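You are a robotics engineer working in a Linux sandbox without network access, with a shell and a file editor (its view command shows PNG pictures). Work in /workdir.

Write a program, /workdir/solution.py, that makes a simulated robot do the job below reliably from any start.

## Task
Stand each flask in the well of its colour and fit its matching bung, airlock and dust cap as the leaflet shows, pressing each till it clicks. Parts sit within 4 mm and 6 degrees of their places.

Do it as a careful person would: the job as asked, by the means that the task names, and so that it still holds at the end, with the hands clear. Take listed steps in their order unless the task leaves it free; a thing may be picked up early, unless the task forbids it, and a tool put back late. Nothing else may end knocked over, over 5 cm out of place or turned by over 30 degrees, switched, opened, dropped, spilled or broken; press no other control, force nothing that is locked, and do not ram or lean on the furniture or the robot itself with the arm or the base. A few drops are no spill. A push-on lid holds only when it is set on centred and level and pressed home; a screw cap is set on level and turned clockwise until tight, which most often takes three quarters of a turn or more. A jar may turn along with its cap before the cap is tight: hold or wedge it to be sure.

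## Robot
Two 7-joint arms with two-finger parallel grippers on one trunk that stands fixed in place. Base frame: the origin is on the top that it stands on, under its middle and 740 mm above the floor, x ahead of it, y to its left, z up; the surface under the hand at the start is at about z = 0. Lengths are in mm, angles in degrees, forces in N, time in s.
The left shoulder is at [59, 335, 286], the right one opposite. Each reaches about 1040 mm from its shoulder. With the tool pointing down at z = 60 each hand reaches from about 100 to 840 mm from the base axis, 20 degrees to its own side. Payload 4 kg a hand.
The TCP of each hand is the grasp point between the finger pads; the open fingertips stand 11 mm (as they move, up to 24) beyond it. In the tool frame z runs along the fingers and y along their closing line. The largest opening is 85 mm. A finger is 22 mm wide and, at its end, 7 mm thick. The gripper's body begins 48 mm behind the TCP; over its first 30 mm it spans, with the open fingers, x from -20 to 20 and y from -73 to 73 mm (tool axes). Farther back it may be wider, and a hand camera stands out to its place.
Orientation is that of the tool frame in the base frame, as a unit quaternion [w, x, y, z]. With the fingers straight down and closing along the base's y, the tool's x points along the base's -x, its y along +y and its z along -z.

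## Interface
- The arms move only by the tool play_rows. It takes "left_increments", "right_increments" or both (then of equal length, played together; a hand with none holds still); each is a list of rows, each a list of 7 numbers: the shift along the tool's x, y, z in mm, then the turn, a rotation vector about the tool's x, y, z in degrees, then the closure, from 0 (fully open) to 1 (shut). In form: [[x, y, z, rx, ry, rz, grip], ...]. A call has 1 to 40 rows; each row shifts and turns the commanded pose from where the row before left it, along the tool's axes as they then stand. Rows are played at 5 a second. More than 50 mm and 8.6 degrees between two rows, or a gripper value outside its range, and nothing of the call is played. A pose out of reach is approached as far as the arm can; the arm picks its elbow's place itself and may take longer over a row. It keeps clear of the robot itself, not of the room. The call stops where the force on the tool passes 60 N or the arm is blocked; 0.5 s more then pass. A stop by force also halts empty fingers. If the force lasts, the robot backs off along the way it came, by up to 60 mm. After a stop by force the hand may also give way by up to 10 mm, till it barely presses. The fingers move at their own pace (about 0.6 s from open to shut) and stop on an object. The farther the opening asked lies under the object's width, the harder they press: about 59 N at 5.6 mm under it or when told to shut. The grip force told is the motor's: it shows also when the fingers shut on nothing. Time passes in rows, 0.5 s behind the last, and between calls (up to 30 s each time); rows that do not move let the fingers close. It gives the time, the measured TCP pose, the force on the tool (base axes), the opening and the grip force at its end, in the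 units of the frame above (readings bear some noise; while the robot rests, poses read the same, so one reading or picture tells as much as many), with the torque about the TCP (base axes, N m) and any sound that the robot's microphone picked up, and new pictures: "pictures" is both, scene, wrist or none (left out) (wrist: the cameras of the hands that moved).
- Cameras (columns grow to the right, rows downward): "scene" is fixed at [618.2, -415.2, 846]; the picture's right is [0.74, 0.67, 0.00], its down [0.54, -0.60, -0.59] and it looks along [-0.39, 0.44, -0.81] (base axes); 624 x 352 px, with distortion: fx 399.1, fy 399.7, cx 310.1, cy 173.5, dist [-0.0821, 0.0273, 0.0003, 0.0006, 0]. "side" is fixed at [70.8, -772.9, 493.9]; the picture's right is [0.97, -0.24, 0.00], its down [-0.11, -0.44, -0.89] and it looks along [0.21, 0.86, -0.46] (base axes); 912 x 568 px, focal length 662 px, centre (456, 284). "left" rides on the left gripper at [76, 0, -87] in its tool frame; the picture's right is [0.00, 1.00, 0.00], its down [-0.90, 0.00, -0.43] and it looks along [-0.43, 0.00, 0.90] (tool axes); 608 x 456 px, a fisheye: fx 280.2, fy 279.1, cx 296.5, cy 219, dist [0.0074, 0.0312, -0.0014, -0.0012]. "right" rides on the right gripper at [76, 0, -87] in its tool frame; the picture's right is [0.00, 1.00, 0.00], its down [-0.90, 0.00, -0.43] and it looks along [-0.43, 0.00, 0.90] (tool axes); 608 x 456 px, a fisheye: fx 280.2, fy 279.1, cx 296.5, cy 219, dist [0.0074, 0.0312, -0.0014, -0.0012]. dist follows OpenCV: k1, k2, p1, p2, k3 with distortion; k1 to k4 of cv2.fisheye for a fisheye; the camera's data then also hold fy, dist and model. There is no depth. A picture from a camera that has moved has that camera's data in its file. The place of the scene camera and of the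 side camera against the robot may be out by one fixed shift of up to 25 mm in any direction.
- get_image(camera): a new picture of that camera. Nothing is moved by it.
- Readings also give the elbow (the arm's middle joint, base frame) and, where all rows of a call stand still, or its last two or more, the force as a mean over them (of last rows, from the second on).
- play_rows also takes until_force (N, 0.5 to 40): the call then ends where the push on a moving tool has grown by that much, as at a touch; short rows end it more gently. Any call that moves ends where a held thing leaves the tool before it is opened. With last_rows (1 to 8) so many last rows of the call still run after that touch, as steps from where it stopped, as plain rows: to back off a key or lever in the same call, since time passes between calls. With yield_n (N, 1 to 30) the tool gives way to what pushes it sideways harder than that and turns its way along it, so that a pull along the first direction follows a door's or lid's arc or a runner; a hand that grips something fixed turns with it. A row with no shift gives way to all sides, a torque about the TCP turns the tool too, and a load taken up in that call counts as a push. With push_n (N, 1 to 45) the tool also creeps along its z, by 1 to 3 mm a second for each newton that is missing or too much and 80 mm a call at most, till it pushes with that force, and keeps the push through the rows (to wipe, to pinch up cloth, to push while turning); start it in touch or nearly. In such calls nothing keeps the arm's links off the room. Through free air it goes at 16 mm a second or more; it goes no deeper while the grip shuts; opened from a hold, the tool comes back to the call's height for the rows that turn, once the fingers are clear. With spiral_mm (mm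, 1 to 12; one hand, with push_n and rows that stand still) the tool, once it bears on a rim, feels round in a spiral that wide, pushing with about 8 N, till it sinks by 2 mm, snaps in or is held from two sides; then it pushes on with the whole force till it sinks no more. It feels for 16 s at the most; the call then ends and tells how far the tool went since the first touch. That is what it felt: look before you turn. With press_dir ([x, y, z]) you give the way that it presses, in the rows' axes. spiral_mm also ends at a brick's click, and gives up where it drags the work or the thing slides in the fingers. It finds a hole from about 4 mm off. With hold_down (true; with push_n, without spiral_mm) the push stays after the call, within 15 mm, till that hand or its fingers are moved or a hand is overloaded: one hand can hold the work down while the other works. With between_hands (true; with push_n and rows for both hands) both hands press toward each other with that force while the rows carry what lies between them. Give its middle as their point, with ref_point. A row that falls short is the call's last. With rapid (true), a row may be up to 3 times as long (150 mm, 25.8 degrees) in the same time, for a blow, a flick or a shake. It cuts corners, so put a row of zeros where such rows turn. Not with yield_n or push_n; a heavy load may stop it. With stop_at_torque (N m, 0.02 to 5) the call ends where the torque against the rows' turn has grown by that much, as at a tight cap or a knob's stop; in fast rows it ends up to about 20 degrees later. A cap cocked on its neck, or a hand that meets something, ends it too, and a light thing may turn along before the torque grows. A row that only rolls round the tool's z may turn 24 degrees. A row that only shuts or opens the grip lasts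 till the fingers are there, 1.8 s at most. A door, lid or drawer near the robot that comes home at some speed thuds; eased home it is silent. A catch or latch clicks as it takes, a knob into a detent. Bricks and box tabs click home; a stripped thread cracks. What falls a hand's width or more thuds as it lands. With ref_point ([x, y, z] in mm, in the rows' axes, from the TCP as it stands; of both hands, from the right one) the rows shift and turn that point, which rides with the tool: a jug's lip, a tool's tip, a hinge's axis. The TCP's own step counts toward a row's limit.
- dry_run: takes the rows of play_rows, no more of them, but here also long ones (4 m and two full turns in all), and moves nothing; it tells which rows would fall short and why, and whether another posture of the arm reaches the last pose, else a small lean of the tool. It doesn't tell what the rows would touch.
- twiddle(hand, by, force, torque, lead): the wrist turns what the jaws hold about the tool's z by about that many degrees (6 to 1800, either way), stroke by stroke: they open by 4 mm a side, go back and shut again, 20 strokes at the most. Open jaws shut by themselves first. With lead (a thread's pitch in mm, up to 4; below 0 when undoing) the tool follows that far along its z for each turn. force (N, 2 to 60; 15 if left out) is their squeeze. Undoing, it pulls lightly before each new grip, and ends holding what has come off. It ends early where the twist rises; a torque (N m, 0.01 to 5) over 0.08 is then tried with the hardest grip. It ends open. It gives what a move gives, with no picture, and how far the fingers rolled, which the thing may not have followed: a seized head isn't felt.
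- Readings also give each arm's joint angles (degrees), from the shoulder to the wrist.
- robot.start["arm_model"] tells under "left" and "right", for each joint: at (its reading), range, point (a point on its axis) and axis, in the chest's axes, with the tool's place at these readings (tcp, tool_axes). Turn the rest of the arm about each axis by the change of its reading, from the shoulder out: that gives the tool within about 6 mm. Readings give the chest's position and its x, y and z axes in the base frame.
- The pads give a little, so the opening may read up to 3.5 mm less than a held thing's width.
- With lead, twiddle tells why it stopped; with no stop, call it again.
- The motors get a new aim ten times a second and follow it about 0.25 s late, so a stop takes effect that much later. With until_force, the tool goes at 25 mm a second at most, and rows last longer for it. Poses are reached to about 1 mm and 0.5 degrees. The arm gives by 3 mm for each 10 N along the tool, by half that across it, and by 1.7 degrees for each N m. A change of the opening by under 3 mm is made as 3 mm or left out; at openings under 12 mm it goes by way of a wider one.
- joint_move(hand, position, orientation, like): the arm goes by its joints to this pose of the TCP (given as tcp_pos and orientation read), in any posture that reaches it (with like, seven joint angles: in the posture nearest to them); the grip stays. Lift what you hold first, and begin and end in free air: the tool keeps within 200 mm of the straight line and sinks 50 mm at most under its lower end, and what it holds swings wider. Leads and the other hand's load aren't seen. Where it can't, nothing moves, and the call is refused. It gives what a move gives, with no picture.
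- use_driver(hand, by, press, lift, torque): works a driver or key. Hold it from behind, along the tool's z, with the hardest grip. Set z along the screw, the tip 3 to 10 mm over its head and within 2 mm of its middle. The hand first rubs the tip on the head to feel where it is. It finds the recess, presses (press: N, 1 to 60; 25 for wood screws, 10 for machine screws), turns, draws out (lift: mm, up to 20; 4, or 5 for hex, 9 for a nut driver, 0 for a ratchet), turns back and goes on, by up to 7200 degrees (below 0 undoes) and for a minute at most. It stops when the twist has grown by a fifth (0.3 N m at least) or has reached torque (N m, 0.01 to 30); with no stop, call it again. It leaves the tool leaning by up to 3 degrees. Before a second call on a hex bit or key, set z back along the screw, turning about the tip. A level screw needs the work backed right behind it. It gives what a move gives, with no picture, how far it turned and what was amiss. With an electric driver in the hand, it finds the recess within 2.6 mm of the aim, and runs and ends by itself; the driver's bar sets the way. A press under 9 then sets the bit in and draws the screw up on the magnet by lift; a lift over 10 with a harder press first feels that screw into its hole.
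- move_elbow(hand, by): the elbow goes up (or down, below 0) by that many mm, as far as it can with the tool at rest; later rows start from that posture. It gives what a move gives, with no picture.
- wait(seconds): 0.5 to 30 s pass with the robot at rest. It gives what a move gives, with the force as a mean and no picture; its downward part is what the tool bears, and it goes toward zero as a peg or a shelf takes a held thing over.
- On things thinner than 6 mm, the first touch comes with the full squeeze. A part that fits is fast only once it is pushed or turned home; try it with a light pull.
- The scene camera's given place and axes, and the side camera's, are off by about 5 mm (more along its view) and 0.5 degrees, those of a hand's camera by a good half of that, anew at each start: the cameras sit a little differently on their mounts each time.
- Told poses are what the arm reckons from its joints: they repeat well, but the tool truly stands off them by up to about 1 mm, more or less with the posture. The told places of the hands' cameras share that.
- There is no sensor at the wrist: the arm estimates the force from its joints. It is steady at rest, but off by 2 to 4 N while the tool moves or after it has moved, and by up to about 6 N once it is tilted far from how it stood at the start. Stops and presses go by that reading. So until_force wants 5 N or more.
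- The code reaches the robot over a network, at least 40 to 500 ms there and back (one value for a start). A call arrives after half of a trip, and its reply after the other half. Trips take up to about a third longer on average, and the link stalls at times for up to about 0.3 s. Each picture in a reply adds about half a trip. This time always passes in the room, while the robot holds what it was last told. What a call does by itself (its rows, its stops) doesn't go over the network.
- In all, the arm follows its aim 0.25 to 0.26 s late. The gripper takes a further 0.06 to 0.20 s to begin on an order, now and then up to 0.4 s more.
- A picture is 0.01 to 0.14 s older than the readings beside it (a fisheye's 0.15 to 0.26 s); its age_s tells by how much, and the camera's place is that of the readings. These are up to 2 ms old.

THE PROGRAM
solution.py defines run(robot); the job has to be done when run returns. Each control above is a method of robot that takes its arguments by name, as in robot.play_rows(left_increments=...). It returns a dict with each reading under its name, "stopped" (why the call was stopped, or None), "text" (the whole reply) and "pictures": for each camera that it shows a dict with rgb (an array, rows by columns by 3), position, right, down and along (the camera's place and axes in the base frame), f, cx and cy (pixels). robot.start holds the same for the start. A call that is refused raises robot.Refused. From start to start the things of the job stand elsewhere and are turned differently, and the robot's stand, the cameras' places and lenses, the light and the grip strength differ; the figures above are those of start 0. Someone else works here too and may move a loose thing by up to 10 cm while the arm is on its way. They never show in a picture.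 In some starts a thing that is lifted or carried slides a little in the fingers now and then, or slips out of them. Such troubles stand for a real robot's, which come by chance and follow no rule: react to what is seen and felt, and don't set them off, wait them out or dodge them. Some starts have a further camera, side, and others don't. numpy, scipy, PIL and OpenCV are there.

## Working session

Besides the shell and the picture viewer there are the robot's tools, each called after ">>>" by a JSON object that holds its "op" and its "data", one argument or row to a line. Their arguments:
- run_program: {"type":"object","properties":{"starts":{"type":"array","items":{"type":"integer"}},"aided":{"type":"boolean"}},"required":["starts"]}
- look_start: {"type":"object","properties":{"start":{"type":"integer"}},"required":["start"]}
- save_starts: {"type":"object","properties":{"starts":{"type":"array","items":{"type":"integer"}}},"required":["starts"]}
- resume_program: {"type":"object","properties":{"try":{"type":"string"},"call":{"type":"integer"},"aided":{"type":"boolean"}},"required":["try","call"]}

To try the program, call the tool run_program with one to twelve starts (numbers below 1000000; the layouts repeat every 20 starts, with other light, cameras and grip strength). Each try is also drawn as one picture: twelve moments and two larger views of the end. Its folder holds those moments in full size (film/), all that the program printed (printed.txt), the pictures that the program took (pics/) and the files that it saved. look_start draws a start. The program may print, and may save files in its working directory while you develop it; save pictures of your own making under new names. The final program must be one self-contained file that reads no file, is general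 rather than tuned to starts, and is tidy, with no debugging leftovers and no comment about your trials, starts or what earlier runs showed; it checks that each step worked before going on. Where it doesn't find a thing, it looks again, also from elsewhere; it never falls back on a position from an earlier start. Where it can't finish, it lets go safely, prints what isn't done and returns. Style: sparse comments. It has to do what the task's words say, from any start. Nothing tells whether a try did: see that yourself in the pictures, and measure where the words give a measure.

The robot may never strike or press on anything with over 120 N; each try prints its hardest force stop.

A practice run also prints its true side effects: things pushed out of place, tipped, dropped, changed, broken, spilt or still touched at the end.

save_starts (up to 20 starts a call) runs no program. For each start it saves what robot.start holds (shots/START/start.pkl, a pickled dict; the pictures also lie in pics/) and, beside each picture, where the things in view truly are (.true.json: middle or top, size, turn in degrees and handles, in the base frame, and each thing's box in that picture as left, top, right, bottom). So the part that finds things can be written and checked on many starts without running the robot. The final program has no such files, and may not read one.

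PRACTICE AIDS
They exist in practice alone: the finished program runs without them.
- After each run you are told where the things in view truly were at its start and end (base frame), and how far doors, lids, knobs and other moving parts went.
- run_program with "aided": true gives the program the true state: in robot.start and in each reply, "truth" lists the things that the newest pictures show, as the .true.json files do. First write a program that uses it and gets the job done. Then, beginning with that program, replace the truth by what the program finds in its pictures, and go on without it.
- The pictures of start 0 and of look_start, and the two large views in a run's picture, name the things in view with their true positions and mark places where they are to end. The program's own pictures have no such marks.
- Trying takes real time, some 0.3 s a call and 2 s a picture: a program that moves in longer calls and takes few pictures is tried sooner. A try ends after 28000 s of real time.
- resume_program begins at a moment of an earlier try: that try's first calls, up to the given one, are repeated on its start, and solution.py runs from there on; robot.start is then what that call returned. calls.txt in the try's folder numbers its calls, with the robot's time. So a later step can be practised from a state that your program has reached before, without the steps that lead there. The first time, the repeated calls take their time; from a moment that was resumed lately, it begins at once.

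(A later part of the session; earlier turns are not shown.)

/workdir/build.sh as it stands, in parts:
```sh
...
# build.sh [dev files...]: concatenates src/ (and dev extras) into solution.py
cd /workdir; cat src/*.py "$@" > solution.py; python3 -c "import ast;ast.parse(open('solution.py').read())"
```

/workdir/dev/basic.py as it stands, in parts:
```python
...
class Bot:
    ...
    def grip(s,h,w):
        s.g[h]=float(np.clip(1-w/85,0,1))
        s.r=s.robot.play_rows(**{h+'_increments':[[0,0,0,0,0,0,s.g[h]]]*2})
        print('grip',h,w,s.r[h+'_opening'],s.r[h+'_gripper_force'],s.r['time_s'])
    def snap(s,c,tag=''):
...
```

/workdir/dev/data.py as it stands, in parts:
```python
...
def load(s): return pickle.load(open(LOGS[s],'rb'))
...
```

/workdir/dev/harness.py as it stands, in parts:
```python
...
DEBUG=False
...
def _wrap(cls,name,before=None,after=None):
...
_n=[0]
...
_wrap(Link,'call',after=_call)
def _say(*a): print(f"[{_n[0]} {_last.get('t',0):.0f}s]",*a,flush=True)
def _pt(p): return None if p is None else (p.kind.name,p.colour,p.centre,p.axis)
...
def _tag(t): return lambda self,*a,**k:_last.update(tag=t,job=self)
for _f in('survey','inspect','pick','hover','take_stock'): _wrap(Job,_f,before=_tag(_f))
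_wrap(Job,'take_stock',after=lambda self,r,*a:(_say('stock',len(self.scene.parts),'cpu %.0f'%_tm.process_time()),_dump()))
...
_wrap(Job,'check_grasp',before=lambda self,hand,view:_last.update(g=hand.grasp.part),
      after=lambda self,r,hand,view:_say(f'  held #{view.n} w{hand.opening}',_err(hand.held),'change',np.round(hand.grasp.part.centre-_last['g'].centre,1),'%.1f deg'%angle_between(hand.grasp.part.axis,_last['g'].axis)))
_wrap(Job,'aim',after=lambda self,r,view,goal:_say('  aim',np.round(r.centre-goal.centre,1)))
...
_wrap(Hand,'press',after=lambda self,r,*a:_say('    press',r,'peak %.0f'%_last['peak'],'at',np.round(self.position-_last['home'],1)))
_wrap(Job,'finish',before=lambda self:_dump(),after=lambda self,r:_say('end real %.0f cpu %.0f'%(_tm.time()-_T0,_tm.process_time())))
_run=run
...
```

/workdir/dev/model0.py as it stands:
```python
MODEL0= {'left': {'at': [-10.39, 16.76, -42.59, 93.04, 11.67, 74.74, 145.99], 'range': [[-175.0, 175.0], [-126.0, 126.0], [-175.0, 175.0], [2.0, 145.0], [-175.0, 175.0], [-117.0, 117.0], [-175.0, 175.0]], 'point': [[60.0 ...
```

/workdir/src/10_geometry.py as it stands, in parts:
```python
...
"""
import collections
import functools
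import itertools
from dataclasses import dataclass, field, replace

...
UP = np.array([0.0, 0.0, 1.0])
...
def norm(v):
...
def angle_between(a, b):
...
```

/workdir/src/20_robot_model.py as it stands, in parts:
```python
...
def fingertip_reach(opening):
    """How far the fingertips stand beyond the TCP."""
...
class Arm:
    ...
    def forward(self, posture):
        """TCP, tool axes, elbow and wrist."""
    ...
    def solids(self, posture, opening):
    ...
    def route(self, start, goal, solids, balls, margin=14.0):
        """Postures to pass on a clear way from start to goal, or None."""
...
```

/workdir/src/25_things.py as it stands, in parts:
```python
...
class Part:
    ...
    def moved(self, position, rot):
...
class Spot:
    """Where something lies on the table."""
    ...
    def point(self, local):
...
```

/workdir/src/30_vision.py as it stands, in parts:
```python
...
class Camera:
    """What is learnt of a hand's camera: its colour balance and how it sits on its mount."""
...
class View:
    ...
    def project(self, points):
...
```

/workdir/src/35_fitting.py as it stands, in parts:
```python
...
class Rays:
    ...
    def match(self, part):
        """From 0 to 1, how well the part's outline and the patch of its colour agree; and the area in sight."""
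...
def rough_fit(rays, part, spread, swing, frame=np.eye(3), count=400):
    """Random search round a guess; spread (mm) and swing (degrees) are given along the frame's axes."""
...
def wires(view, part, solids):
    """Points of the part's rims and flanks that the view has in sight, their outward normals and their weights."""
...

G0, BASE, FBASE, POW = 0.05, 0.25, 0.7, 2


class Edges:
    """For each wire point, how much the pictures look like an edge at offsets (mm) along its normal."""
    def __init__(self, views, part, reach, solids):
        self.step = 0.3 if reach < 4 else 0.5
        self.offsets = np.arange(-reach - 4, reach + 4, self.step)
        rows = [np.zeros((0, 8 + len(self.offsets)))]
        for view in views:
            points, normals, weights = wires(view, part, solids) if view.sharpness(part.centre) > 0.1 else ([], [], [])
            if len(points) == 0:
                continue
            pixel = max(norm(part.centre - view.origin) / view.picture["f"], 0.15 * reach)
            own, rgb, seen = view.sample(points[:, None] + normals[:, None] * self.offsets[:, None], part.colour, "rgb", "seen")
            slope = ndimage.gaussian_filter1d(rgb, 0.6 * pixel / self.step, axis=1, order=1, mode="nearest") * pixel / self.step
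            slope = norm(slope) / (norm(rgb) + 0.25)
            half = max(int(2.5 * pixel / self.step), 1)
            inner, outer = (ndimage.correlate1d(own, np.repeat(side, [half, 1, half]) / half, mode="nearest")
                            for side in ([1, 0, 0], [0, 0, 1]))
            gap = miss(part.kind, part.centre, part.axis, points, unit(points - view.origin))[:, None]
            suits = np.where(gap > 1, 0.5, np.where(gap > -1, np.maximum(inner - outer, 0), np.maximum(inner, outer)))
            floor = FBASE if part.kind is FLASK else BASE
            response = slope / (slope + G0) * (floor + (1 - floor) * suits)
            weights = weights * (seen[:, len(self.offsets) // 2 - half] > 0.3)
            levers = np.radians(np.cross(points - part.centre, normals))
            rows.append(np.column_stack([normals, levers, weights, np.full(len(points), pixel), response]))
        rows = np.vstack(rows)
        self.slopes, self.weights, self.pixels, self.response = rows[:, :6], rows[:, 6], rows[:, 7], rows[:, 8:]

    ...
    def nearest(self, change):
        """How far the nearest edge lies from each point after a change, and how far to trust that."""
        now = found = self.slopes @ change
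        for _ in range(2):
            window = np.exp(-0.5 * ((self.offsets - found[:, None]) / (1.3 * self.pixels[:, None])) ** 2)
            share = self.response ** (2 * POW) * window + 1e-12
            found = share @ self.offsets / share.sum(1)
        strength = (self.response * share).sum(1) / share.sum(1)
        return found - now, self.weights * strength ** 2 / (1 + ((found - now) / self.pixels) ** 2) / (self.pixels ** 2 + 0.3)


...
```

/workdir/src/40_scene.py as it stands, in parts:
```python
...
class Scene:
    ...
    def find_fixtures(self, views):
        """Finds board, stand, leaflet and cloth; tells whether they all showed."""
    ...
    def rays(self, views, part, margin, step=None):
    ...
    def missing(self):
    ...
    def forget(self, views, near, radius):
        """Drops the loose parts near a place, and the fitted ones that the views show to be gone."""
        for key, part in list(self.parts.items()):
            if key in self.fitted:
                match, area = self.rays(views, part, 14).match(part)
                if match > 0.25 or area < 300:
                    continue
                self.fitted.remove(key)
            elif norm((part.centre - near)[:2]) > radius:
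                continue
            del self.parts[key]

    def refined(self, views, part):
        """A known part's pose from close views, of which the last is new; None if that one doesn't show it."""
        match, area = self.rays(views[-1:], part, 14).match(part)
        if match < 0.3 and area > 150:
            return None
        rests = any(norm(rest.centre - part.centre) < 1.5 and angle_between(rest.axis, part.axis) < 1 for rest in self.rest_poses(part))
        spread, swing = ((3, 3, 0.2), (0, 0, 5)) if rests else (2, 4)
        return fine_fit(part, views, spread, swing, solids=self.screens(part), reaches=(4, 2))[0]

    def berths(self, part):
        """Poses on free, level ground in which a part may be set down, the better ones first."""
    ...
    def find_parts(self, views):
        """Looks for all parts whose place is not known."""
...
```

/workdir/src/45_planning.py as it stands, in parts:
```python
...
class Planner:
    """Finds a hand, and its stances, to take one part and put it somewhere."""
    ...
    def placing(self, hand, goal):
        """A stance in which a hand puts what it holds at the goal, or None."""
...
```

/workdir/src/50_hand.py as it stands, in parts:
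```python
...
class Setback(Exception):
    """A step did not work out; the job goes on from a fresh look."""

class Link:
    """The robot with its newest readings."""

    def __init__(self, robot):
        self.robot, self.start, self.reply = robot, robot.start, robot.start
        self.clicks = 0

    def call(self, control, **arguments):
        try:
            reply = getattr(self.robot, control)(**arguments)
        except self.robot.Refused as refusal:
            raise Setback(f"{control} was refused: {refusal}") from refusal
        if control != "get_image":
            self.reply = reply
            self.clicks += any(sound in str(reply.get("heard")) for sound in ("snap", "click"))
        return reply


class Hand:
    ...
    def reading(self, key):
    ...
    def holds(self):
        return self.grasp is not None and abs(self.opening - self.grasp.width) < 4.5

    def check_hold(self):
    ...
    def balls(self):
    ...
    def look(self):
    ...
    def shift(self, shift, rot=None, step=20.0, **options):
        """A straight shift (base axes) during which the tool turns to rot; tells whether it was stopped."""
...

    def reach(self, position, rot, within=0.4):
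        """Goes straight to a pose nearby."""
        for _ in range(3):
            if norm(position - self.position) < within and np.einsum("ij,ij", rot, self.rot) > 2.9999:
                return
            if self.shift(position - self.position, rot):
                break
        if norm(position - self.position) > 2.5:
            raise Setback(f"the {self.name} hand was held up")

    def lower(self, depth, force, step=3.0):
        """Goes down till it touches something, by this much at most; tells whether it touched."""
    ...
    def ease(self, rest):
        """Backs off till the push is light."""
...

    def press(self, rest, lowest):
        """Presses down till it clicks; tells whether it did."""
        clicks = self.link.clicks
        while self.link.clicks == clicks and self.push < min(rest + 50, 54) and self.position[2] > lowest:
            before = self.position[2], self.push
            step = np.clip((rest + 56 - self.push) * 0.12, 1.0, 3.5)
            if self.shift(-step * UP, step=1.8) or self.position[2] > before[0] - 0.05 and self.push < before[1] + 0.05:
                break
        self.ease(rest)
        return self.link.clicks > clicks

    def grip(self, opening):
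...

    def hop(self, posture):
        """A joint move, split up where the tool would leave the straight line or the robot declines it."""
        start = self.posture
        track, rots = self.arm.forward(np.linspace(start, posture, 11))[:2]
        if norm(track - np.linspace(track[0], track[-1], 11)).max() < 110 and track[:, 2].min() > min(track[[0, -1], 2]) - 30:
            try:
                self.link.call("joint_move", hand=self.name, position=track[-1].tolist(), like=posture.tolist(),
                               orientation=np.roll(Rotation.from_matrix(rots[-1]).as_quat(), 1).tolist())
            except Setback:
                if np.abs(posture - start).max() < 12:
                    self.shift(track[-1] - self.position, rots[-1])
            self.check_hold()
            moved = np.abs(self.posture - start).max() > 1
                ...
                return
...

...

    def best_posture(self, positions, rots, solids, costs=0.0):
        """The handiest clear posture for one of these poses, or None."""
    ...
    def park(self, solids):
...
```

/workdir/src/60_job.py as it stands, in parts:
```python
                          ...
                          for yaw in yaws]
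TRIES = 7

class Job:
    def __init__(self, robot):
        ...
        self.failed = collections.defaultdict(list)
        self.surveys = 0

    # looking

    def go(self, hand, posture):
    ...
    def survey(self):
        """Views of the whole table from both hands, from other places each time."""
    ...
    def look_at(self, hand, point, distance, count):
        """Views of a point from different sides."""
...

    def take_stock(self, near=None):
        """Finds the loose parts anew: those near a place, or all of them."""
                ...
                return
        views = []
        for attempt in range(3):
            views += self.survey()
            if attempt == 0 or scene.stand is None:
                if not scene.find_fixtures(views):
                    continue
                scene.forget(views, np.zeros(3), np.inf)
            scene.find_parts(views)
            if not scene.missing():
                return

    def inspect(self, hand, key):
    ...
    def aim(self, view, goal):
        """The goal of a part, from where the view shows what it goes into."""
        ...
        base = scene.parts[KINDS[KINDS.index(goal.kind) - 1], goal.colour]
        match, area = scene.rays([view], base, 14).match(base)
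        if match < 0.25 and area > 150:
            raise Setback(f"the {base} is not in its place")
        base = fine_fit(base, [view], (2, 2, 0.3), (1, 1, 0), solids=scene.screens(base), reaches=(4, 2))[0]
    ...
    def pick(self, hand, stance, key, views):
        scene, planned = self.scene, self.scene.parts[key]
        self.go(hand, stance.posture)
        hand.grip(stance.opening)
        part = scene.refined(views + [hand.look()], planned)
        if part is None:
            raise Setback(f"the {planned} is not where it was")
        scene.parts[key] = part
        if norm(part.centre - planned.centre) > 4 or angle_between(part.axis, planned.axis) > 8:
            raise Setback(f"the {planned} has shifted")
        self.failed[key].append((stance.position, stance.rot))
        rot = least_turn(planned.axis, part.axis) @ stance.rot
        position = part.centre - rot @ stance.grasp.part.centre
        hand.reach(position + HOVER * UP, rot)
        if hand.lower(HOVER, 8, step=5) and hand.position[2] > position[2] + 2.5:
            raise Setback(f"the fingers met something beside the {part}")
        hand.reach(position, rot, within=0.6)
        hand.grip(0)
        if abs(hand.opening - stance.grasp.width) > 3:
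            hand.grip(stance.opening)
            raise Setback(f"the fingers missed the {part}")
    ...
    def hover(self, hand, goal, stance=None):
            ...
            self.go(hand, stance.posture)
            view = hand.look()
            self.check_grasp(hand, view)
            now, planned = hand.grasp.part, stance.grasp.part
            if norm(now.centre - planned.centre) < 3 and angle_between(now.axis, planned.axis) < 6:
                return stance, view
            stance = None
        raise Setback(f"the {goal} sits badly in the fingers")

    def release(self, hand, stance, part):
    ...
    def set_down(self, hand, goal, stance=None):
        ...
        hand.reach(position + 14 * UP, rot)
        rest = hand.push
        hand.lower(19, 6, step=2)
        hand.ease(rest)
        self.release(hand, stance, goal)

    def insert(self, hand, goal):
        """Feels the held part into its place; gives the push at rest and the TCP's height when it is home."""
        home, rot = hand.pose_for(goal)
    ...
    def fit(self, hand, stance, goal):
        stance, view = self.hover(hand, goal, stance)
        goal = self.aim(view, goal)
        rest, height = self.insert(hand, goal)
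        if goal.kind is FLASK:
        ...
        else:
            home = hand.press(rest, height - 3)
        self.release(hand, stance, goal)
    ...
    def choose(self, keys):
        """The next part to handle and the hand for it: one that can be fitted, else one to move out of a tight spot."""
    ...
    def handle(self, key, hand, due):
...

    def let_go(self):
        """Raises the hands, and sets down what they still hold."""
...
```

```bash
cd /workdir && cat > dev/t.py <<'EOF'
import sys; sys.path.insert(0,'dev')
import glob,pickle,numpy as np
L=pickle.load(open('runs/016_start39/log.pkl','rb'))
for e in L: print(e['n'],e['cam'],e['r']['left_joint angles'],e['r']['right_joint angles'],e['r'][e['cam']+'_tcp_pos'])
EOF
OMP_NUM_THREADS=1 python3 dev/t.py; cat > solution.py <<'EOF'
def run(robot):
    s=robot.start
    for k in s:
        if 'joint a' in k or 'tcp' in k or 'orient' in k or k=='stopped': print(k,s[k])
EOF
grep -c joint_move runs/016_start39/calls.txt; grep -n "range" -A3 dev/model0.py | cut -c1-100; python3 -c "
exec(open('dev/model0.py').read()); 
for k,v in list(globals().items()):
    if isinstance(v,dict) and 'left' in v: print(v['left']['range'],v['right']['range'])"
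```

```text
4 right [-20.3, -24.9, -0.2, 69.9, 0.0, 100.1, -99.9] [-34.1, 17.2, -59.5, 104.6, 15.8, 67.3, 149.4] [400.2, -250.5, 259.8]
6 right [-20.3, -24.9, -0.2, 69.9, 0.0, 100.1, -99.9] [1.7, -4.8, -4.8, 122.4, -0.4, 62.4, 83.6] [300.1, -299.5, 249.7]
8 right [-20.3, -24.9, -0.2, 69.9, 0.0, 100.1, -99.9] [-32.6, -24.8, -43.8, 128.8, -18.1, 70.5, -2.4] [199.8, -219.9, 249.9]
10 right [-20.3, -24.9, -0.2, 69.9, 0.0, 100.1, -99.9] [49.3, 19.2, -0.2, 97.9, -0.2, 62.8, -139.5] [330.2, -10.2, 230.3]
12 right [-20.3, -24.9, -0.2, 69.9, 0.0, 100.1, -99.9] [49.0, 19.3, -1.0, 97.8, 0.5, 62.9, -20.2] [329.8, -10.0, 230.0]
14 right [-20.3, -24.9, -0.2, 69.9, 0.0, 100.1, -99.9] [48.8, 19.3, -1.1, 98.0, 0.4, 62.7, 99.9] [329.8, -9.9, 229.8]
19 left [63.1, 15.1, 74.3, 109.0, -15.6, 67.8, -163.3] [-22.1, -25.1, -0.1, 70.0, -1.3, 100.0, 101.4] [400.1, 309.6, 260.0]
21 left [-1.0, -5.4, 6.1, 122.8, 0.4, 62.4, 96.9] [-22.0, -25.1, -0.1, 70.0, -1.3, 100.0, 101.3] [299.8, 360.0, 250.2]
23 left [-31.5, -24.6, -29.2, 131.9, -12.7, 70.0, 8.8] [-22.0, -25.1, -0.1, 70.0, -1.3, 100.0, 101.3] [199.8, 279.8, 250.2]
25 left [43.2, 13.8, -0.6, 105.8, 0.1, 60.3, -133.7] [-22.0, -25.1, -0.1, 70.0, -1.3, 100.0, 101.3] [329.8, 70.3, 230.0]
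27 left [42.4, 13.9, -1.5, 105.4, 0.2, 60.6, -14.1] [-22.0, -25.1, -0.1, 70.0, -1.3, 100.0, 101.3] [330.2, 70.1, 230.5]
29 left [41.7, 13.8, -2.5, 105.8, 0.8, 60.2, 105.5] [-22.0, -25.1, -0.1, 70.0, -1.3, 100.0, 101.3] [329.6, 70.3, 229.8]
32 left [0.2, 4.0, 6.1, 112.1, 2.0, 58.3, 158.0] [-22.0, -25.1, -0.1, 70.0, -1.3, 100.0, 101.3] [401.0, 373.1, 259.9]
34 left [-15.1, -4.9, 2.6, 122.4, 0.6, 62.2, 104.4] [-22.0, -25.1, -0.1, 70.0, -1.3, 100.0, 101.3] [292.6, 405.9, 250.3]
36 left [-47.5, -15.7, -42.6, 126.7, -12.4, 71.4, -6.1] [-22.0, -25.1, -0.1, 70.0, -1.3, 100.0, 101.3] [225.7, 285.0, 250.1]
38 left [43.7, 16.6, -2.4, 102.2, -4.9, 58.8, -115.7] [-22.0, -25.1, -0.1, 70.0, -1.3, 100.0, 101.3] [325.5, 18.9, 229.4]
40 left [35.7, 29.4, -0.9, 85.1, -10.6, 81.4, -32.4] [-22.0, -25.1, -0.1, 70.0, -1.3, 100.0, 101.3] [355.5, 39.1, 229.8]
42 left [53.7, 10.1, -1.1, 114.4, 23.5, 49.6, 100.8] [-22.0, -25.1, -0.1, 70.0, -1.3, 100.0, 101.3] [352.1, 75.9, 229.9]
47 right [-22.2, -24.9, -0.2, 69.8, -1.2, 100.2, 101.4] [-5.6, -0.1, -7.0, 117.5, -4.0, 50.6, -162.3] [400.9, -303.6, 260.0]
49 right [-22.1, -24.9, -0.2, 69.8, -1.2, 100.2, 101.4] [-9.7, 0.9, -4.0, 116.9, 1.6, 62.2, 92.4] [341.8, -365.0, 250.3]
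1980
1:MODEL0= {'left': {'at': [-10.39, 16.76, -42.59, 93.04, 11.67, 74.74, 145.99], 'range': [[-175.0, 1
[[-175.0, 175.0], [-126.0, 126.0], [-175.0, 175.0], [2.0, 145.0], [-175.0, 175.0], [-117.0, 117.0], [-175.0, 175.0]] [[-175.0, 175.0], [-126.0, 126.0], [-175.0, 175.0], [2.0, 145.0], [-175.0, 175.0], [-117.0, 117.0], [-175.0, 175.0]]
```

>>> {"op": "resume_program", "data": {
  "try": "016_start39",
  "call": 56
}}

```text
start 39: the program ran to its end; ended at 209 s after 0 calls; force stops 0; side effects: none; picture: runs/018_start39/film.png
truly, at the start (base frame, mm): slate flask stand middle [346.0, 121.0, 27.0], turned -91.0 degrees; ginger flask middle [254.0, 415.0, 70.0], turned -97.0 degrees; nettle flask middle [223.0, 240.0, 70.0], turned 60.0 degrees; bramble flask middle [403.0, 324.0, 70.0], turned -35.0 degrees; rubber bung middle [208.0, 68.0, 23.0], turned -101.0 degrees; airlock middle [354.0, -36.0, 37.0], turned -170.0 degrees; dust cap middle [220.0, -57.0, 16.0], turned -91.0 degrees; rubber bung middle [303.0, 325.0, 23.0], turned 100.0 degrees; airlock middle [428.0, -139.0, 24.0], turned 178.0 degrees; dust cap middle [227.0, 150.0, 16.0], turned 162.0 degrees; rubber bung middle [190.0, 320.0, 23.0], turned -24.0 degrees; airlock middle [353.0, -225.0, 15.0], turned -95.0 degrees; dust cap middle [106.0, 60.0, 7.0], turned 29.0 degrees; airlock leaflet middle [607.0, 62.0, 133.0], turned -93.0 degrees; airlock parts board middle [311.0, 121.0, 13.0], turned -91.0 degrees
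truly, at the end (base frame, mm): slate flask stand middle [346.0, 121.0, 27.0], turned -91.0 degrees; ginger flask middle [254.0, 415.0, 70.0], turned -97.0 degrees; nettle flask middle [223.0, 240.0, 70.0], turned 60.0 degrees; bramble flask middle [403.0, 324.0, 70.0], turned -35.0 degrees; rubber bung middle [208.0, 68.0, 23.0], turned -101.0 degrees; airlock middle [354.0, -36.0, 37.0], turned -170.0 degrees; dust cap middle [220.0, -57.0, 16.0], turned -91.0 degrees; rubber bung middle [303.0, 325.0, 23.0], turned 100.0 degrees; airlock middle [428.0, -139.0, 24.0], turned 178.0 degrees; dust cap middle [227.0, 150.0, 16.0], turned 162.0 degrees; rubber bung middle [190.0, 320.0, 23.0], turned -24.0 degrees; airlock middle [353.0, -225.0, 15.0], turned -95.0 degrees; dust cap middle [106.0, 60.0, 7.0], turned 29.0 degrees; teal t-shirt middle [309.0, -439.0, 35.0], its own corners (two of the hem, then the upper outer ends) [[333.0, -499.0, 1.0], [286.0, -448.0, 1.0], [319.0, -333.0, 1.0], [348.0, -415.0, 1.0]], the middle of its top edge [330.0, -423.0, 77.0], 17% lying open; airlock parts board middle [311.0, 121.0, 13.0], turned -91.0 degrees
stopped None
left_tcp_pos [268.7, 405.3, 636.4]
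left_orientation [-0.26, 0.731, -0.613, 0.15]
left_joint angles [-22.1, -24.9, -0.2, 69.8, -1.2, 100.2, 101.3]
right_tcp_pos [213.7, -170.6, 249.7]
right_orientation [-0.019, 0.982, -0.122, -0.145]
right_joint angles [10.7, 1.5, -18.9, 119.4, -11.8, 71.8, -38.9]
```

```bash
cd /workdir && cat dev/showlog.py dev/over.py; cat > dev/lg.py <<'EOF'
"""Helpers on a run's log: from lg import *; R=Run('016_start26')"""
import glob,pickle,numpy as np,cv2,os,sys
os.chdir('/workdir')
exec(''.join(open(f).read() for f in sorted(glob.glob('src/*.py')))); DEBUG=False
exec(open('dev/model0.py').read())
KN={k.name:k for k in KINDS}
def P(t): return None if t is None else Part(KN[t[0]],t[1],t[2],t[3])
class Run:
    def __init__(s,name):
        s.L=pickle.load(open(glob.glob(f'runs/{name}*/log.pkl')[0],'rb')); s.arms={h:Arm(MODEL0[h],np.array([0.1,0.1,285.9])) for h in('left','right')}
    def img(s,i): return cv2.imdecode(s.L[i]['pic']['rgb'],1)
    def pose(s,i,h=None):
        e=s.L[i]; h=h or e['cam']; return np.array(e['r'][h+'_tcp_pos']),Rotation.from_quat(np.roll(e['r'][h+'_orientation'],-1)).as_matrix()
    def view(s,i,cam=None):
        e=s.L[i]; c=cam or Camera()
        if cam is None: c.mount=e['mount']; c.gain=e['gain']
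        pic=dict(e['pic']); pic['rgb']=s.img(i); h=e['cam']; o='left' if h=='right' else 'right'; r=e['r']
        p,rot=s.pose(i); w=r[h+'_opening']; tip=fingertip_reach(w)
        f=[Box(p+rot@[0,sd*(w/2+8),tip-30],[11,7,30],rot) for sd in(-1,1)]
        return View(c,pic,s.arms[o].column+s.arms[o].solids(np.array(r[o+'_joint angles']),r[o+'_opening'])+s.arms[h].column+f)
    def scene(s,i):
        e=s.L[i]; S=Scene(); f=e['fix']; S.board,S.stand,S.leaflet=(Spot(**f[k]) for k in('board','stand','leaflet')); S.wells=f['wells']; b=S.board
        S.supports=[b.box([0,0,0],[*BOARD_HALF,BOARD_TOP]),b.box([232.5,25,0],[57.5,60,RACK_TOP]),S.stand.box([0,0,0],[*STAND_HALF,STAND_TOP])]
        S.parts={P(t).key:P(t) for t in e['parts']}; S.fitted={(KN[k],c) for k,c in e['fitted']}; return S
    def held(s,i):
        h=P(s.L[i]['held']); return h and h.moved(*s.pose(i))
    def tile(s,i,parts=(),centre=None,radius=None,size=300,gain=1.0):
        v=s.view(i); im=np.clip(s.img(i)*gain,0,255).astype(np.uint8)
        if centre is None: x0,y0,k=0,0,size/456; W=int(608*k)
        else:
            u,w=v.project(np.array([centre],float)); r=radius*280/norm(centre-v.origin); k=size/(2*r); x0,y0=u[0]-r,w[0]-r; W=size
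        im=cv2.warpAffine(im,np.array([[k,0,-x0*k],[0,k,-y0*k]],float),(W,size),flags=cv2.INTER_CUBIC if k>1 else cv2.INTER_AREA)
        for p in parts:
            pts=wires(v,p,[])[0]
            if len(pts):
                for a,b in zip(*v.project(pts)): cv2.circle(im,(int((a-x0)*k),int((b-y0)*k)),1,(0,255,255),-1)
        cv2.putText(im,str(i),(3,14),0,0.5,(255,255,255),1); return im
def sheet(tiles,cols=4,name='a.png'):
    h=max(t.shape[0] for t in tiles); w=max(t.shape[1] for t in tiles); rows=-(-len(tiles)//cols); out=np.zeros((rows*h,min(cols,len(tiles))*w,3),np.uint8)
    for i,t in enumerate(tiles): out[i//cols*h:i//cols*h+t.shape[0],i%cols*w:i%cols*w+t.shape[1]]=t
    cv2.imwrite(name,out[...,::-1])
EOF
cat > dev/t.py <<'EOF'
from lg import *
R=Run('016_start26'); S=R.scene(18); p=S.parts[FLASK,'green']
T=[R.tile(i,[p],p.centre,90) for i in (16,17,18)]+[R.tile(29,[p],p.centre,90)]
for i in (18,29):
    v=R.view(i); print(S.rays([v],p,14).match(p))
sheet(T)
EOF
OMP_NUM_THREADS=1 python3 dev/t.py
```

```text
import sys,pickle,numpy as np
from PIL import Image,ImageDraw
def sheet(ims,out,cols,scale=1.0,labels=None):
    ims=[Image.fromarray(np.asarray(i)).convert('RGB') for i in ims]
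    w,h=int(max(i.width for i in ims)*scale),int(max(i.height for i in ims)*scale)
    M=Image.new('RGB',(w*cols,h*((len(ims)+cols-1)//cols)))
    for k,i in enumerate(ims):
        i=i.resize((int(i.width*scale),int(i.height*scale)),Image.LANCZOS)
        if labels: ImageDraw.Draw(i).text((4,4),str(labels[k]),fill=(0,255,255))
        M.paste(i,((k%cols)*w,(k//cols)*h))
    M.save(out)
if __name__=='__main__':
    L=pickle.load(open(sys.argv[1],'rb')); idx=[int(x) for x in sys.argv[2].split(',')]
    sheet([L[i]['pic']['rgb'] for i in idx],'/workdir/a.png',int(sys.argv[3]),1,[f"{i} {L[i]['tag']}" for i in idx])
import numpy as np,cv2
def overlay(G,view,part,extra=(),size=230,rad=None,edges=True):
    rad=rad or part.kind.extent*1.7; pts,axes=G['screen'](view,part.centre,rad,2*rad/(size-1)); pts=pts[:size,:size]
    u,v=view.project(pts); im=cv2.remap(view.picture['rgb'],np.float32(u),np.float32(v),cv2.INTER_CUBIC); flat=pts.reshape(-1,3)
    for p,c in [(part,(255,255,255))]+[(e,(0,255,255)) for e in extra]:
        m=G['miss'](p.kind,p.centre,p.axis,flat,G['unit'](flat-view.origin)).reshape(size,size)
        on=(np.abs(m)<rad/size)&((np.add.outer(np.arange(size),np.arange(size))//4)%2==0); im[on]=c
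        if p.kind.name=='flask':
            q=p.at(122)-view.origin; d=G['unit'](part.centre-view.origin); q=view.origin+q*G['norm'](part.centre-view.origin)/(q@d); ij=((q-part.centre)@axes.T+rad)*(size-1)/2/rad; cv2.circle(im,(int(ij[1]),int(ij[0])),3,(255,0,255),-1)
    if edges:
        for r in G['outline'](view,part,2,[]):
            ij=((r[:3]-part.centre)@axes.T+rad)*(size-1)/2/rad; i,j=int(round(ij[0])),int(round(ij[1]))
            if 0<=i<size and 0<=j<size and r[6]>.2: im[i,j]=(0,0,255)
    return im
(0.23491493230271113, 3655.4265697294727)
(0.36449402499660893, 3648.0805586412334)
```

View /workdir/a.png

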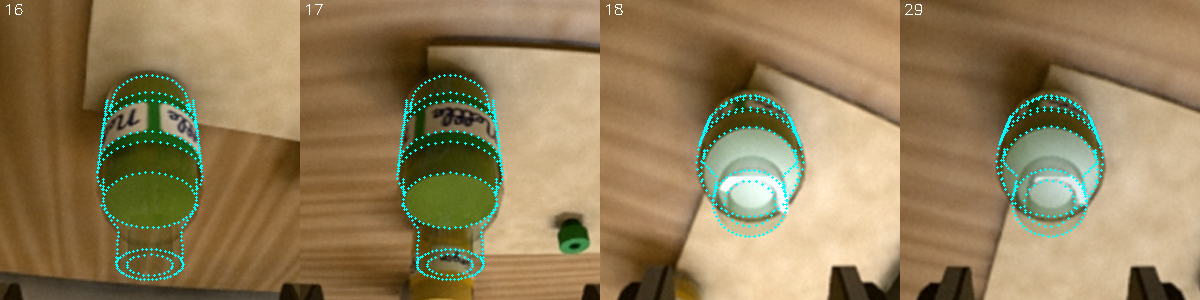

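```bash
cd /workdir && python3 - <<'EOF'
import re
def sub(f,a,b,n=1):
    s=open(f).read(); assert s.count(a)>=1,(f,a); open(f,'w').write(s.replace(a,b) if n==0 else s.replace(a,b,n))
f='src/50_hand.py'
sub(f,'''class Link:''','''class Refusal(Setback):
    """The robot declined a call and did not move."""


class Link:''')
sub(f,'raise Setback(f"{control} was refused: {refusal}") from refusal','raise Refusal(f"{control} was refused: {refusal}") from refusal')
sub(f,'''        return self.grasp is not None and abs(self.opening - self.grasp.width) < 4.5
''','''        return self.reading("gripper_force") > 6 and self.opening > 4
''')
sub(f,'''    def press(self, rest, lowest):
        """Presses down till it clicks; tells whether it did."""
        clicks = self.link.clicks
''','''    def press(self, rest, lowest, clicks):
        """Presses down till there have been more clicks than this; tells whether there were."""
''')
s=open(f).read()
a=s.index('    def hop(self, posture):'); b=s.index('    def best_posture')
s=s[:a]+'''    def hop(self, posture, splits=4):
        """A joint move, split up where the tool would leave the straight line or the robot declines it."""
        start = self.posture
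        track, rots = self.arm.forward(np.linspace(start, posture, 11))[:2]
        try:
            if norm(track - np.linspace(track[0], track[-1], 11)).max() > 110 or track[:, 2].min() < min(track[[0, -1], 2]) - 30:
                raise Refusal("the way bends too much")
            self.link.call("joint_move", hand=self.name, position=track[-1].tolist(), like=posture.tolist(),
                           orientation=np.roll(Rotation.from_matrix(rots[-1]).as_quat(), 1).tolist())
        except Refusal:
            if splits and np.abs(posture - start).max() > 12:
                self.hop((start + posture) / 2, splits - 1)
                return self.hop(posture, splits - 1)
            self.shift(track[-1] - self.position, rots[-1])
        self.check_hold()
        if self.link.reply["stopped"] or norm(self.position - track[-1]) > 8:
            raise Setback(f"the {self.name} arm was held up")

    def travel(self, posture, solids):
        """Goes to a posture by a clear way, which is planned anew if the arm picks another posture on it."""
        for _ in range(4):
            path = self.arm.route(self.posture, posture, solids + self.other.solids(), self.balls())
            for via in path or ():
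                self.hop(via)
                if via is posture:
                    return
                if np.abs(self.posture - via).max() > 15:
                    break
        raise Setback(f"no clear way for the {self.name} arm")

'''+s[b:]
s=s.replace('''    def reach(self, position, rot, within=0.4):
        """Goes straight to a pose nearby."""
        for _ in range(3):
            if norm(position - self.position) < within and np.einsum("ij,ij", rot, self.rot) > 2.9999:''','''    def reach(self, position, rot, within=0.5):
        """Goes straight to a pose nearby."""
        for _ in range(3):
            if norm(position - self.position) < within and np.einsum("ij,ij", rot, self.rot) > 2.9998:''')
open(f,'w').write(s)

f='src/40_scene.py'
s=open(f).read()
a=s.index('    def refined(self'); b=s.index('        rests = any(')
s=s[:a]+'''    def denies(self, views, part):
        """Whether the views show that a part is gone from a pose, or lies beside it."""
        rays = self.rays(views, part, 30)
        match, area = rays.match(part)
        if area < 150:
            return False
        rival = rough_fit(rays, part, np.array([10, 10, 0]), (0, 0, 25), count=150)
        if DEBUG: print("denies", part, round(match, 2), round(rays.match(rival)[0], 2), np.round(rival.centre - part.centre, 1))
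        return match < 0.12 or rays.match(rival)[0] > match + 0.2 and norm(rival.at([0, part.kind.length]) - part.at([0, part.kind.length])).max() > 5

    def refined(self, views, part):
        """A known part's pose from close views."""
'''+s[b:]
s=s.replace('''                match, area = self.rays(views, part, 14).match(part)
                if match > 0.25 or area < 300:
                    continue
''','''                match, area = self.rays(views, part, 14).match(part)
                if match > 0.15 or area < 300:
                    continue
''')
open(f,'w').write(s)

f='src/60_job.py'
sub(f,'TRIES = 7','SQUEEZE = 6.5\nTRIES, MISHAPS = 8, 45')
sub(f,'''        match, area = scene.rays([view], base, 14).match(base)
        if match < 0.25 and area > 150:
''','''        match, area = scene.rays([view], base, 14).match(base)
        if match < 0.12 and area > 150:
''')
sub(f,'''        part = scene.refined(views + [hand.look()], planned)
        if part is None:
            raise Setback(f"the {planned} is not where it was")
        scene.parts[key] = part
        if norm(part.centre - planned.centre) > 4 or angle_between(part.axis, planned.axis) > 8:
            raise Setback(f"the {planned} has shifted")
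        self.failed[key].append((stance.position, stance.rot))
''','''        view = hand.look()
        if scene.denies([view], planned):
            raise Setback(f"the {planned} is not where it was")
        part = scene.parts[key] = scene.refined(views + [view], planned)
        if norm(part.centre - planned.centre) > 4 or angle_between(part.axis, planned.axis) > 8:
            raise Setback(f"the {planned} has shifted")
''')
sub(f,'''        scene, planned = self.scene, self.scene.parts[key]
''','''        scene, planned = self.scene, self.scene.parts[key]
        self.failed[key].append((stance.position, stance.rot))
''')
sub(f,'''        hand.reach(position + HOVER * UP, rot)
        if hand.lower''','''        hand.reach(position + HOVER * UP, rot, within=0.8)
        if hand.lower''')
sub(f,'''        hand.reach(position, rot, within=0.6)
        hand.grip(0)
        if abs(hand.opening - stance.grasp.width) > 3:
''','''        hand.reach(position, rot, within=0.8)
        hand.grip(stance.grasp.width - SQUEEZE)
        if not hand.holds() or hand.opening > stance.grasp.width + 2.5:
''')
sub(f,'''        rest = hand.push
        hand.lower(24, 6)
        home = hand.press(rest, top[2] - 4) or''','''        rest, clicks = hand.push, self.link.clicks
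        hand.lower(24, 6)
        home = hand.press(rest, top[2] - 4, clicks) or''')
sub(f,'''        goal = self.aim(view, goal)
        rest, height''','''        goal, clicks = self.aim(view, goal), self.link.clicks
        rest, height''')
sub(f,'home = hand.press(rest, height - 3)','home = hand.press(rest, height - 3, clicks)')
sub(f,'''        self.release(hand, stance, goal)
        if not home and''','''        self.release(hand, stance, goal)
        if self.scene.denies([hand.look()], goal):
            raise Setback(f"the {goal} did not stay in its place")
        if not home and''')
s=open(f).read()
a=s.index('    def let_go(self):')
s=s[:a]+'''    def put_away(self, hand):
        """Sets down what a hand holds: on free ground if it can, else straight under it."""
        planner = Planner(self.scene, hand.held, self.hands)
        for berth in self.scene.berths(hand.held):
            stance = planner.placing(hand, berth)
            if stance is not None:
                with contextlib.suppress(Setback):
                    return self.set_down(hand, berth, stance)
                break
        if hand.grasp is not None and hand.holds():
            rest, opening = hand.push, hand.opening
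            for _ in range(4):
                if hand.lower(150, 6, step=5):
                    break
            hand.ease(rest)
            self.scene.parts[hand.held.key], hand.grasp = hand.held, None
            hand.grip(opening + 12)
            hand.shift(HOVER * UP)

    def let_go(self):
        """Frees the hands and raises them."""
        for hand in self.hands:
            if not hand.holds():
                hand.grasp = None
            elif hand.grasp is None:
                hand.grip(hand.opening + 12)
            if hand.position[2] < 290:
                hand.shift(min(60, 290 - hand.position[2]) * UP)
            if hand.grasp is not None:
                self.put_away(hand)

    def all_in_place(self):
        """Looks the stand over; what is gone from its place counts as loose again."""
        middle = self.scene.stand.point([0, 0, 150])
        views = self.look_at(self.hands[int(middle[1] < 0)], middle, 300, 3)
        self.scene.forget(views, middle, 0)
        return not self.scene.missing()

    def step(self):
        key, hand, due = self.choose(self.due())
        self.tries[key] += 1
        self.unsure = self.scene.parts[key].centre
        self.handle(key, hand, due)
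        self.unsure = None

    def work(self):
        rounds = 0
        for _ in range(MISHAPS):
            try:
                self.let_go()
                self.take_stock(self.unsure)
                while self.due():
                    self.step()
                rounds += 1
                if self.all_in_place() or rounds == 3:
                    return
            except Setback as setback:
                print(f"{setback}; looking again")

    def finish(self):
        with contextlib.suppress(Setback):
            self.let_go()
        for hand in self.hands:
            with contextlib.suppress(Setback):
                hand.park(self.scene.solids())
        undone = [f"{colour} {kind.name}" for kind in KINDS for colour in COLOURS if (kind, colour) not in self.scene.fitted]
        print("Not done: " + ", ".join(undone) if undone else "All parts are fitted.")


def run(robot):
    job = Job(robot)
    try:
        job.work()
    finally:
        job.finish()
'''
s=s.replace('''        self.surveys = 0

''','''        self.surveys = 0
        self.unsure = None   # the place of the part last worked on, till that has worked

''',1)
s=s.replace('''        views = []
        for attempt in range(3):
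            views += self.survey()
            if attempt == 0 or scene.stand is None:
                if not scene.find_fixtures(views):
                    continue
                scene.forget(views, np.zeros(3), np.inf)
            scene.find_parts(views)
            if not scene.missing():
                return
''','''        views, settled = [], False
        for _ in range(3):
            views += self.survey()
            if not settled and scene.find_fixtures(views):
                scene.forget(views, np.zeros(3), np.inf)
                settled = True
            if settled:
                scene.find_parts(views)
                if not scene.missing():
                    return
        if not settled:
            raise Setback("the stand did not show")
''')
s=s.replace('''    def take_stock(self, near=None):''','''    def take_stock(self, near):''')
open(f,'w').write(s)
sub('src/10_geometry.py','import collections\n','import collections\nimport contextlib\n')
sub('src/10_geometry.py','dataclass, field, replace','dataclass, replace')
f='src/35_fitting.py'
sub(f,'G0, BASE, FBASE, POW = 0.05, 0.25, 0.7, 2\n\n\n','')
sub(f,'floor = FBASE if part.kind is FLASK else BASE','floor = 0.7 if part.kind is FLASK else 0.25')
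sub(f,'(slope + G0)','(slope + 0.05)')
sub(f,'** (2 * POW)','** 4')

f='dev/harness.py'
s=open(f).read()
s=s.replace('''def _say(*a): print(f"[{_n[0]} {_last.get('t',0):.0f}s]",*a,flush=True)''','''_F=open('dbg.txt','w'); _print=print
def _say(*a): _print(f"[{_n[0]} {_last.get('t',0):.0f}s]",*a,file=_F,flush=True)
def print(*a):
    _say('>>>',*a)
    if not str(a[0]).startswith(('denies','  ')): _print(f"[{_n[0]}]",*a,flush=True)''')
s=s.replace("DEBUG=False\n","DEBUG=True\n")
s=s.replace("for _f in('survey','inspect','pick','hover','take_stock')","for _f in('survey','inspect','pick','hover','take_stock','release','all_in_place')")
s=s.replace("w{hand.opening}'","w{hand.opening} f{hand.reading(\"gripper_force\")}'")
s=s.replace("_wrap(Job,'finish',","""def _hop(self,r,posture,*a):
    d=np.abs(self.posture-posture).max()
    if d>10: _say('    posture off',np.round(posture),np.round(self.posture))
_wrap(Hand,'hop',after=_hop)
_wrap(Job,'set_down',before=lambda self,hand,goal,*a:_say('  set down',goal,np.round(goal.centre),np.round(goal.axis,2)))
_wrap(Job,'finish',""")
s=s.replace("after=lambda self,r:_say('end real %.0f cpu %.0f'","after=lambda self,r:print('end real %.0f cpu %.0f'")
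open(f,'w').write(s)
EOF
./build.sh dev/harness.py && grep -n "print" src/40_scene.py | cut -c1-80
```

```text
222:        if DEBUG: print("      ", loose.kind.name, [(round(angle_between(w.a
247:        if DEBUG: print("denies", part, round(match, 2), round(rays.match(ri
296:        if DEBUG: print("   seed", colour, seed.round(), [(p.kind.name, roun
```

>>> {"op": "run_program", "data": {
  "starts": [26,39,22],
  "aided": true
}}

```text
start 26: the program ran to its end; ended at 2675 s after 1088 calls; force stops 0; side effects: none; picture: runs/019_start26/film.png
truly, at the start (base frame, mm): slate flask stand middle [340.0, 10.0, 27.0], turned -90.0 degrees; ginger flask middle [231.0, 314.0, 70.0], turned 56.0 degrees; nettle flask middle [390.0, 306.0, 70.0], turned -54.0 degrees; bramble flask middle [337.0, 208.0, 70.0], turned 170.0 degrees; rubber bung middle [73.0, -210.0, 14.0], turned -156.0 degrees; airlock middle [484.0, -18.0, 15.0], turned -27.0 degrees; dust cap middle [127.0, -83.0, 7.0], turned 18.0 degrees; rubber bung middle [240.0, 185.0, 23.0], turned -54.0 degrees; airlock middle [418.0, -295.0, 24.0], turned 95.0 degrees; dust cap middle [240.0, -270.0, 16.0], turned -123.0 degrees; rubber bung middle [158.0, 59.0, 14.0], turned 31.0 degrees; airlock middle [330.0, -317.0, 15.0], turned 158.0 degrees; dust cap middle [258.0, -69.0, 16.0], turned 178.0 degrees; airlock leaflet middle [615.0, 46.0, 133.0], turned -94.0 degrees; airlock parts board middle [305.0, 10.0, 13.0], turned -90.0 degrees; teal t-shirt middle [308.0, -539.0, 35.0], its own corners (two of the hem, then the upper outer ends) [[333.0, -599.0, 1.0], [286.0, -548.0, 1.0], [319.0, -433.0, 1.0], [348.0, -515.0, 1.0]], the middle of its top edge [330.0, -523.0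, 77.0], 17% lying open
truly, at the end (base frame, mm): slate flask stand middle [340.0, 10.0, 27.0], turned -90.0 degrees; ginger flask middle [341.0, 97.0, 88.0], turned 1.0 degrees; nettle flask middle [341.0, 11.0, 88.0], turned -72.0 degrees; bramble flask middle [341.0, -79.0, 88.0], turned 169.0 degrees; rubber bung middle [341.0, 97.0, 151.0], turned -73.0 degrees; airlock middle [341.0, 97.0, 178.0], turned -6.0 degrees; dust cap middle [341.0, 97.0, 206.0], turned 58.0 degrees; rubber bung middle [341.0, 11.0, 151.0], turned -62.0 degrees; airlock middle [341.0, 11.0, 178.0], turned -74.0 degrees; dust cap middle [341.0, 11.0, 206.0], turned -76.0 degrees; rubber bung middle [341.0, -79.0, 152.0], turned -16.0 degrees; airlock middle [330.0, -317.0, 15.0], turned 158.0 degrees; dust cap middle [200.0, 5.0, 16.0], turned -144.0 degrees
[37] the red flask is not where it was; looking again
[141] the red bung sits badly in the fingers; looking again
[261] there is no way to take the red bung; looking again
[310] there is no way to take the red bung; looking again
[415] there is no way to take the red bung; looking again
[493] there is no way to take the red bung; looking again
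[572] the red bung is not where it was; looking again
[904] the red bung is not where it was; looking again
[1003] the red bung is not where it was; looking again
[1088] Not done: red bung, red airlock, red dust cap
[1088] end real 2676 cpu 263

start 39: the program ran to its end; ended at 1536 s after 649 calls; force stops 0; side effects: none; picture: runs/019_start39/film.png
truly, at the start (base frame, mm): slate flask stand middle [346.0, 121.0, 27.0], turned -91.0 degrees; ginger flask middle [254.0, 415.0, 70.0], turned -97.0 degrees; nettle flask middle [223.0, 240.0, 70.0], turned 60.0 degrees; bramble flask middle [403.0, 324.0, 70.0], turned -35.0 degrees; rubber bung middle [208.0, 68.0, 23.0], turned -101.0 degrees; airlock middle [354.0, -36.0, 37.0], turned -170.0 degrees; dust cap middle [220.0, -57.0, 16.0], turned -91.0 degrees; rubber bung middle [303.0, 325.0, 23.0], turned 100.0 degrees; airlock middle [428.0, -139.0, 24.0], turned 178.0 degrees; dust cap middle [227.0, 150.0, 16.0], turned 162.0 degrees; rubber bung middle [190.0, 320.0, 23.0], turned -24.0 degrees; airlock middle [353.0, -225.0, 15.0], turned -95.0 degrees; dust cap middle [106.0, 60.0, 7.0], turned 29.0 degrees; airlock leaflet middle [607.0, 62.0, 133.0], turned -93.0 degrees; airlock parts board middle [311.0, 121.0, 13.0], turned -91.0 degrees
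truly, at the end (base frame, mm): slate flask stand middle [346.0, 121.0, 27.0], turned -91.0 degrees; ginger flask middle [348.0, 209.0, 88.0], turned -133.0 degrees; nettle flask middle [347.0, 122.0, 88.0], turned 59.0 degrees; bramble flask middle [346.0, 34.0, 88.0], turned -49.0 degrees; rubber bung middle [348.0, 209.0, 151.0], turned -135.0 degrees; airlock middle [348.0, 209.0, 178.0], turned 180.0 degrees; dust cap middle [348.0, 209.0, 206.0], turned -52.0 degrees; rubber bung middle [347.0, 122.0, 151.0], turned 57.0 degrees; airlock middle [347.0, 122.0, 178.0], turned -107.0 degrees; dust cap middle [347.0, 122.0, 206.0], turned 176.0 degrees; rubber bung middle [346.0, 34.0, 151.0], turned -94.0 degrees; airlock middle [346.0, 34.0, 178.0], turned -107.0 degrees; dust cap middle [492.0, -1559.0, -733.0], turned -160.0 degrees
[49] the red flask did not stay in its place; looking again
[473] the red dust cap did not stay in its place; looking again
[490] the red dust cap is not where it was; looking again
[505] there is no way to take the red dust cap; looking again
[522] there is no way to take the red dust cap; looking again
[553] the fingers missed the red dust cap; looking again
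[570] there is no way to take the red dust cap; looking again
[583] there is no way to take the red dust cap; looking again
[630] there is no way to take the red dust cap; looking again
[649] Not done: red dust cap
[649] end real 1769 cpu 268

start 22: the program ran to its end; ended at 1247 s after 723 calls; force stops 0; side effects: none; picture: runs/019_start22/film.png
truly, at the start (base frame, mm): slate flask stand middle [339.0, 46.0, 27.0], turned 28.0 degrees; ginger flask middle [220.0, 309.0, 70.0], turned -165.0 degrees; nettle flask middle [326.0, 265.0, 70.0], turned -21.0 degrees; bramble flask middle [422.0, 227.0, 70.0], turned 37.0 degrees; rubber bung middle [245.0, -186.0, 23.0], turned -95.0 degrees; airlock middle [388.0, -132.0, 24.0], turned 93.0 degrees; dust cap middle [92.0, -112.0, 7.0], turned 163.0 degrees; rubber bung middle [313.0, 182.0, 23.0], turned -16.0 degrees; airlock middle [236.0, -277.0, 24.0], turned 175.0 degrees; dust cap middle [169.0, -285.0, 14.0], turned 146.0 degrees; rubber bung middle [182.0, 201.0, 23.0], turned 79.0 degrees; airlock middle [417.0, -217.0, 24.0], turned 43.0 degrees; dust cap middle [115.0, -29.0, 7.0], turned 76.0 degrees; airlock leaflet middle [622.0, 44.0, 133.0], turned -85.0 degrees; airlock parts board middle [305.0, 10.0, 13.0], turned -90.0 degrees
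truly, at the end (base frame, mm): slate flask stand middle [340.0, 46.0, 27.0], turned 28.0 degrees; ginger flask middle [263.0, 5.0, 88.0], turned 117.0 degrees; nettle flask middle [340.0, 46.0, 88.0], turned -65.0 degrees; bramble flask middle [418.0, 89.0, 88.0], turned 9.0 degrees; rubber bung middle [263.0, 5.0, 151.0], turned -93.0 degrees; airlock middle [263.0, 5.0, 178.0], turned -37.0 degrees; dust cap middle [263.0, 5.0, 206.0], turned 171.0 degrees; rubber bung middle [340.0, 46.0, 151.0], turned -30.0 degrees; airlock middle [340.0, 46.0, 178.0], turned -145.0 degrees; dust cap middle [340.0, 46.0, 206.0], turned -158.0 degrees; rubber bung middle [418.0, 89.0, 151.0], turned 14.0 degrees; airlock middle [418.0, 89.0, 178.0], turned 147.0 degrees; dust cap middle [418.0, 89.0, 206.0], turned 180.0 degrees
[37] the red flask is not where it was; looking again
[147] the red flask is not in its place; looking again
[181] the yellow flask is not in its place; looking again
[286] the red flask is not in its place; looking again
[321] the fingers missed the red bung; looking again
[481] the red airlock did not go home; looking again
[532] the red airlock is not where it was; looking again
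[721] All parts are fitted.
[721] end real 1374 cpu 62
```

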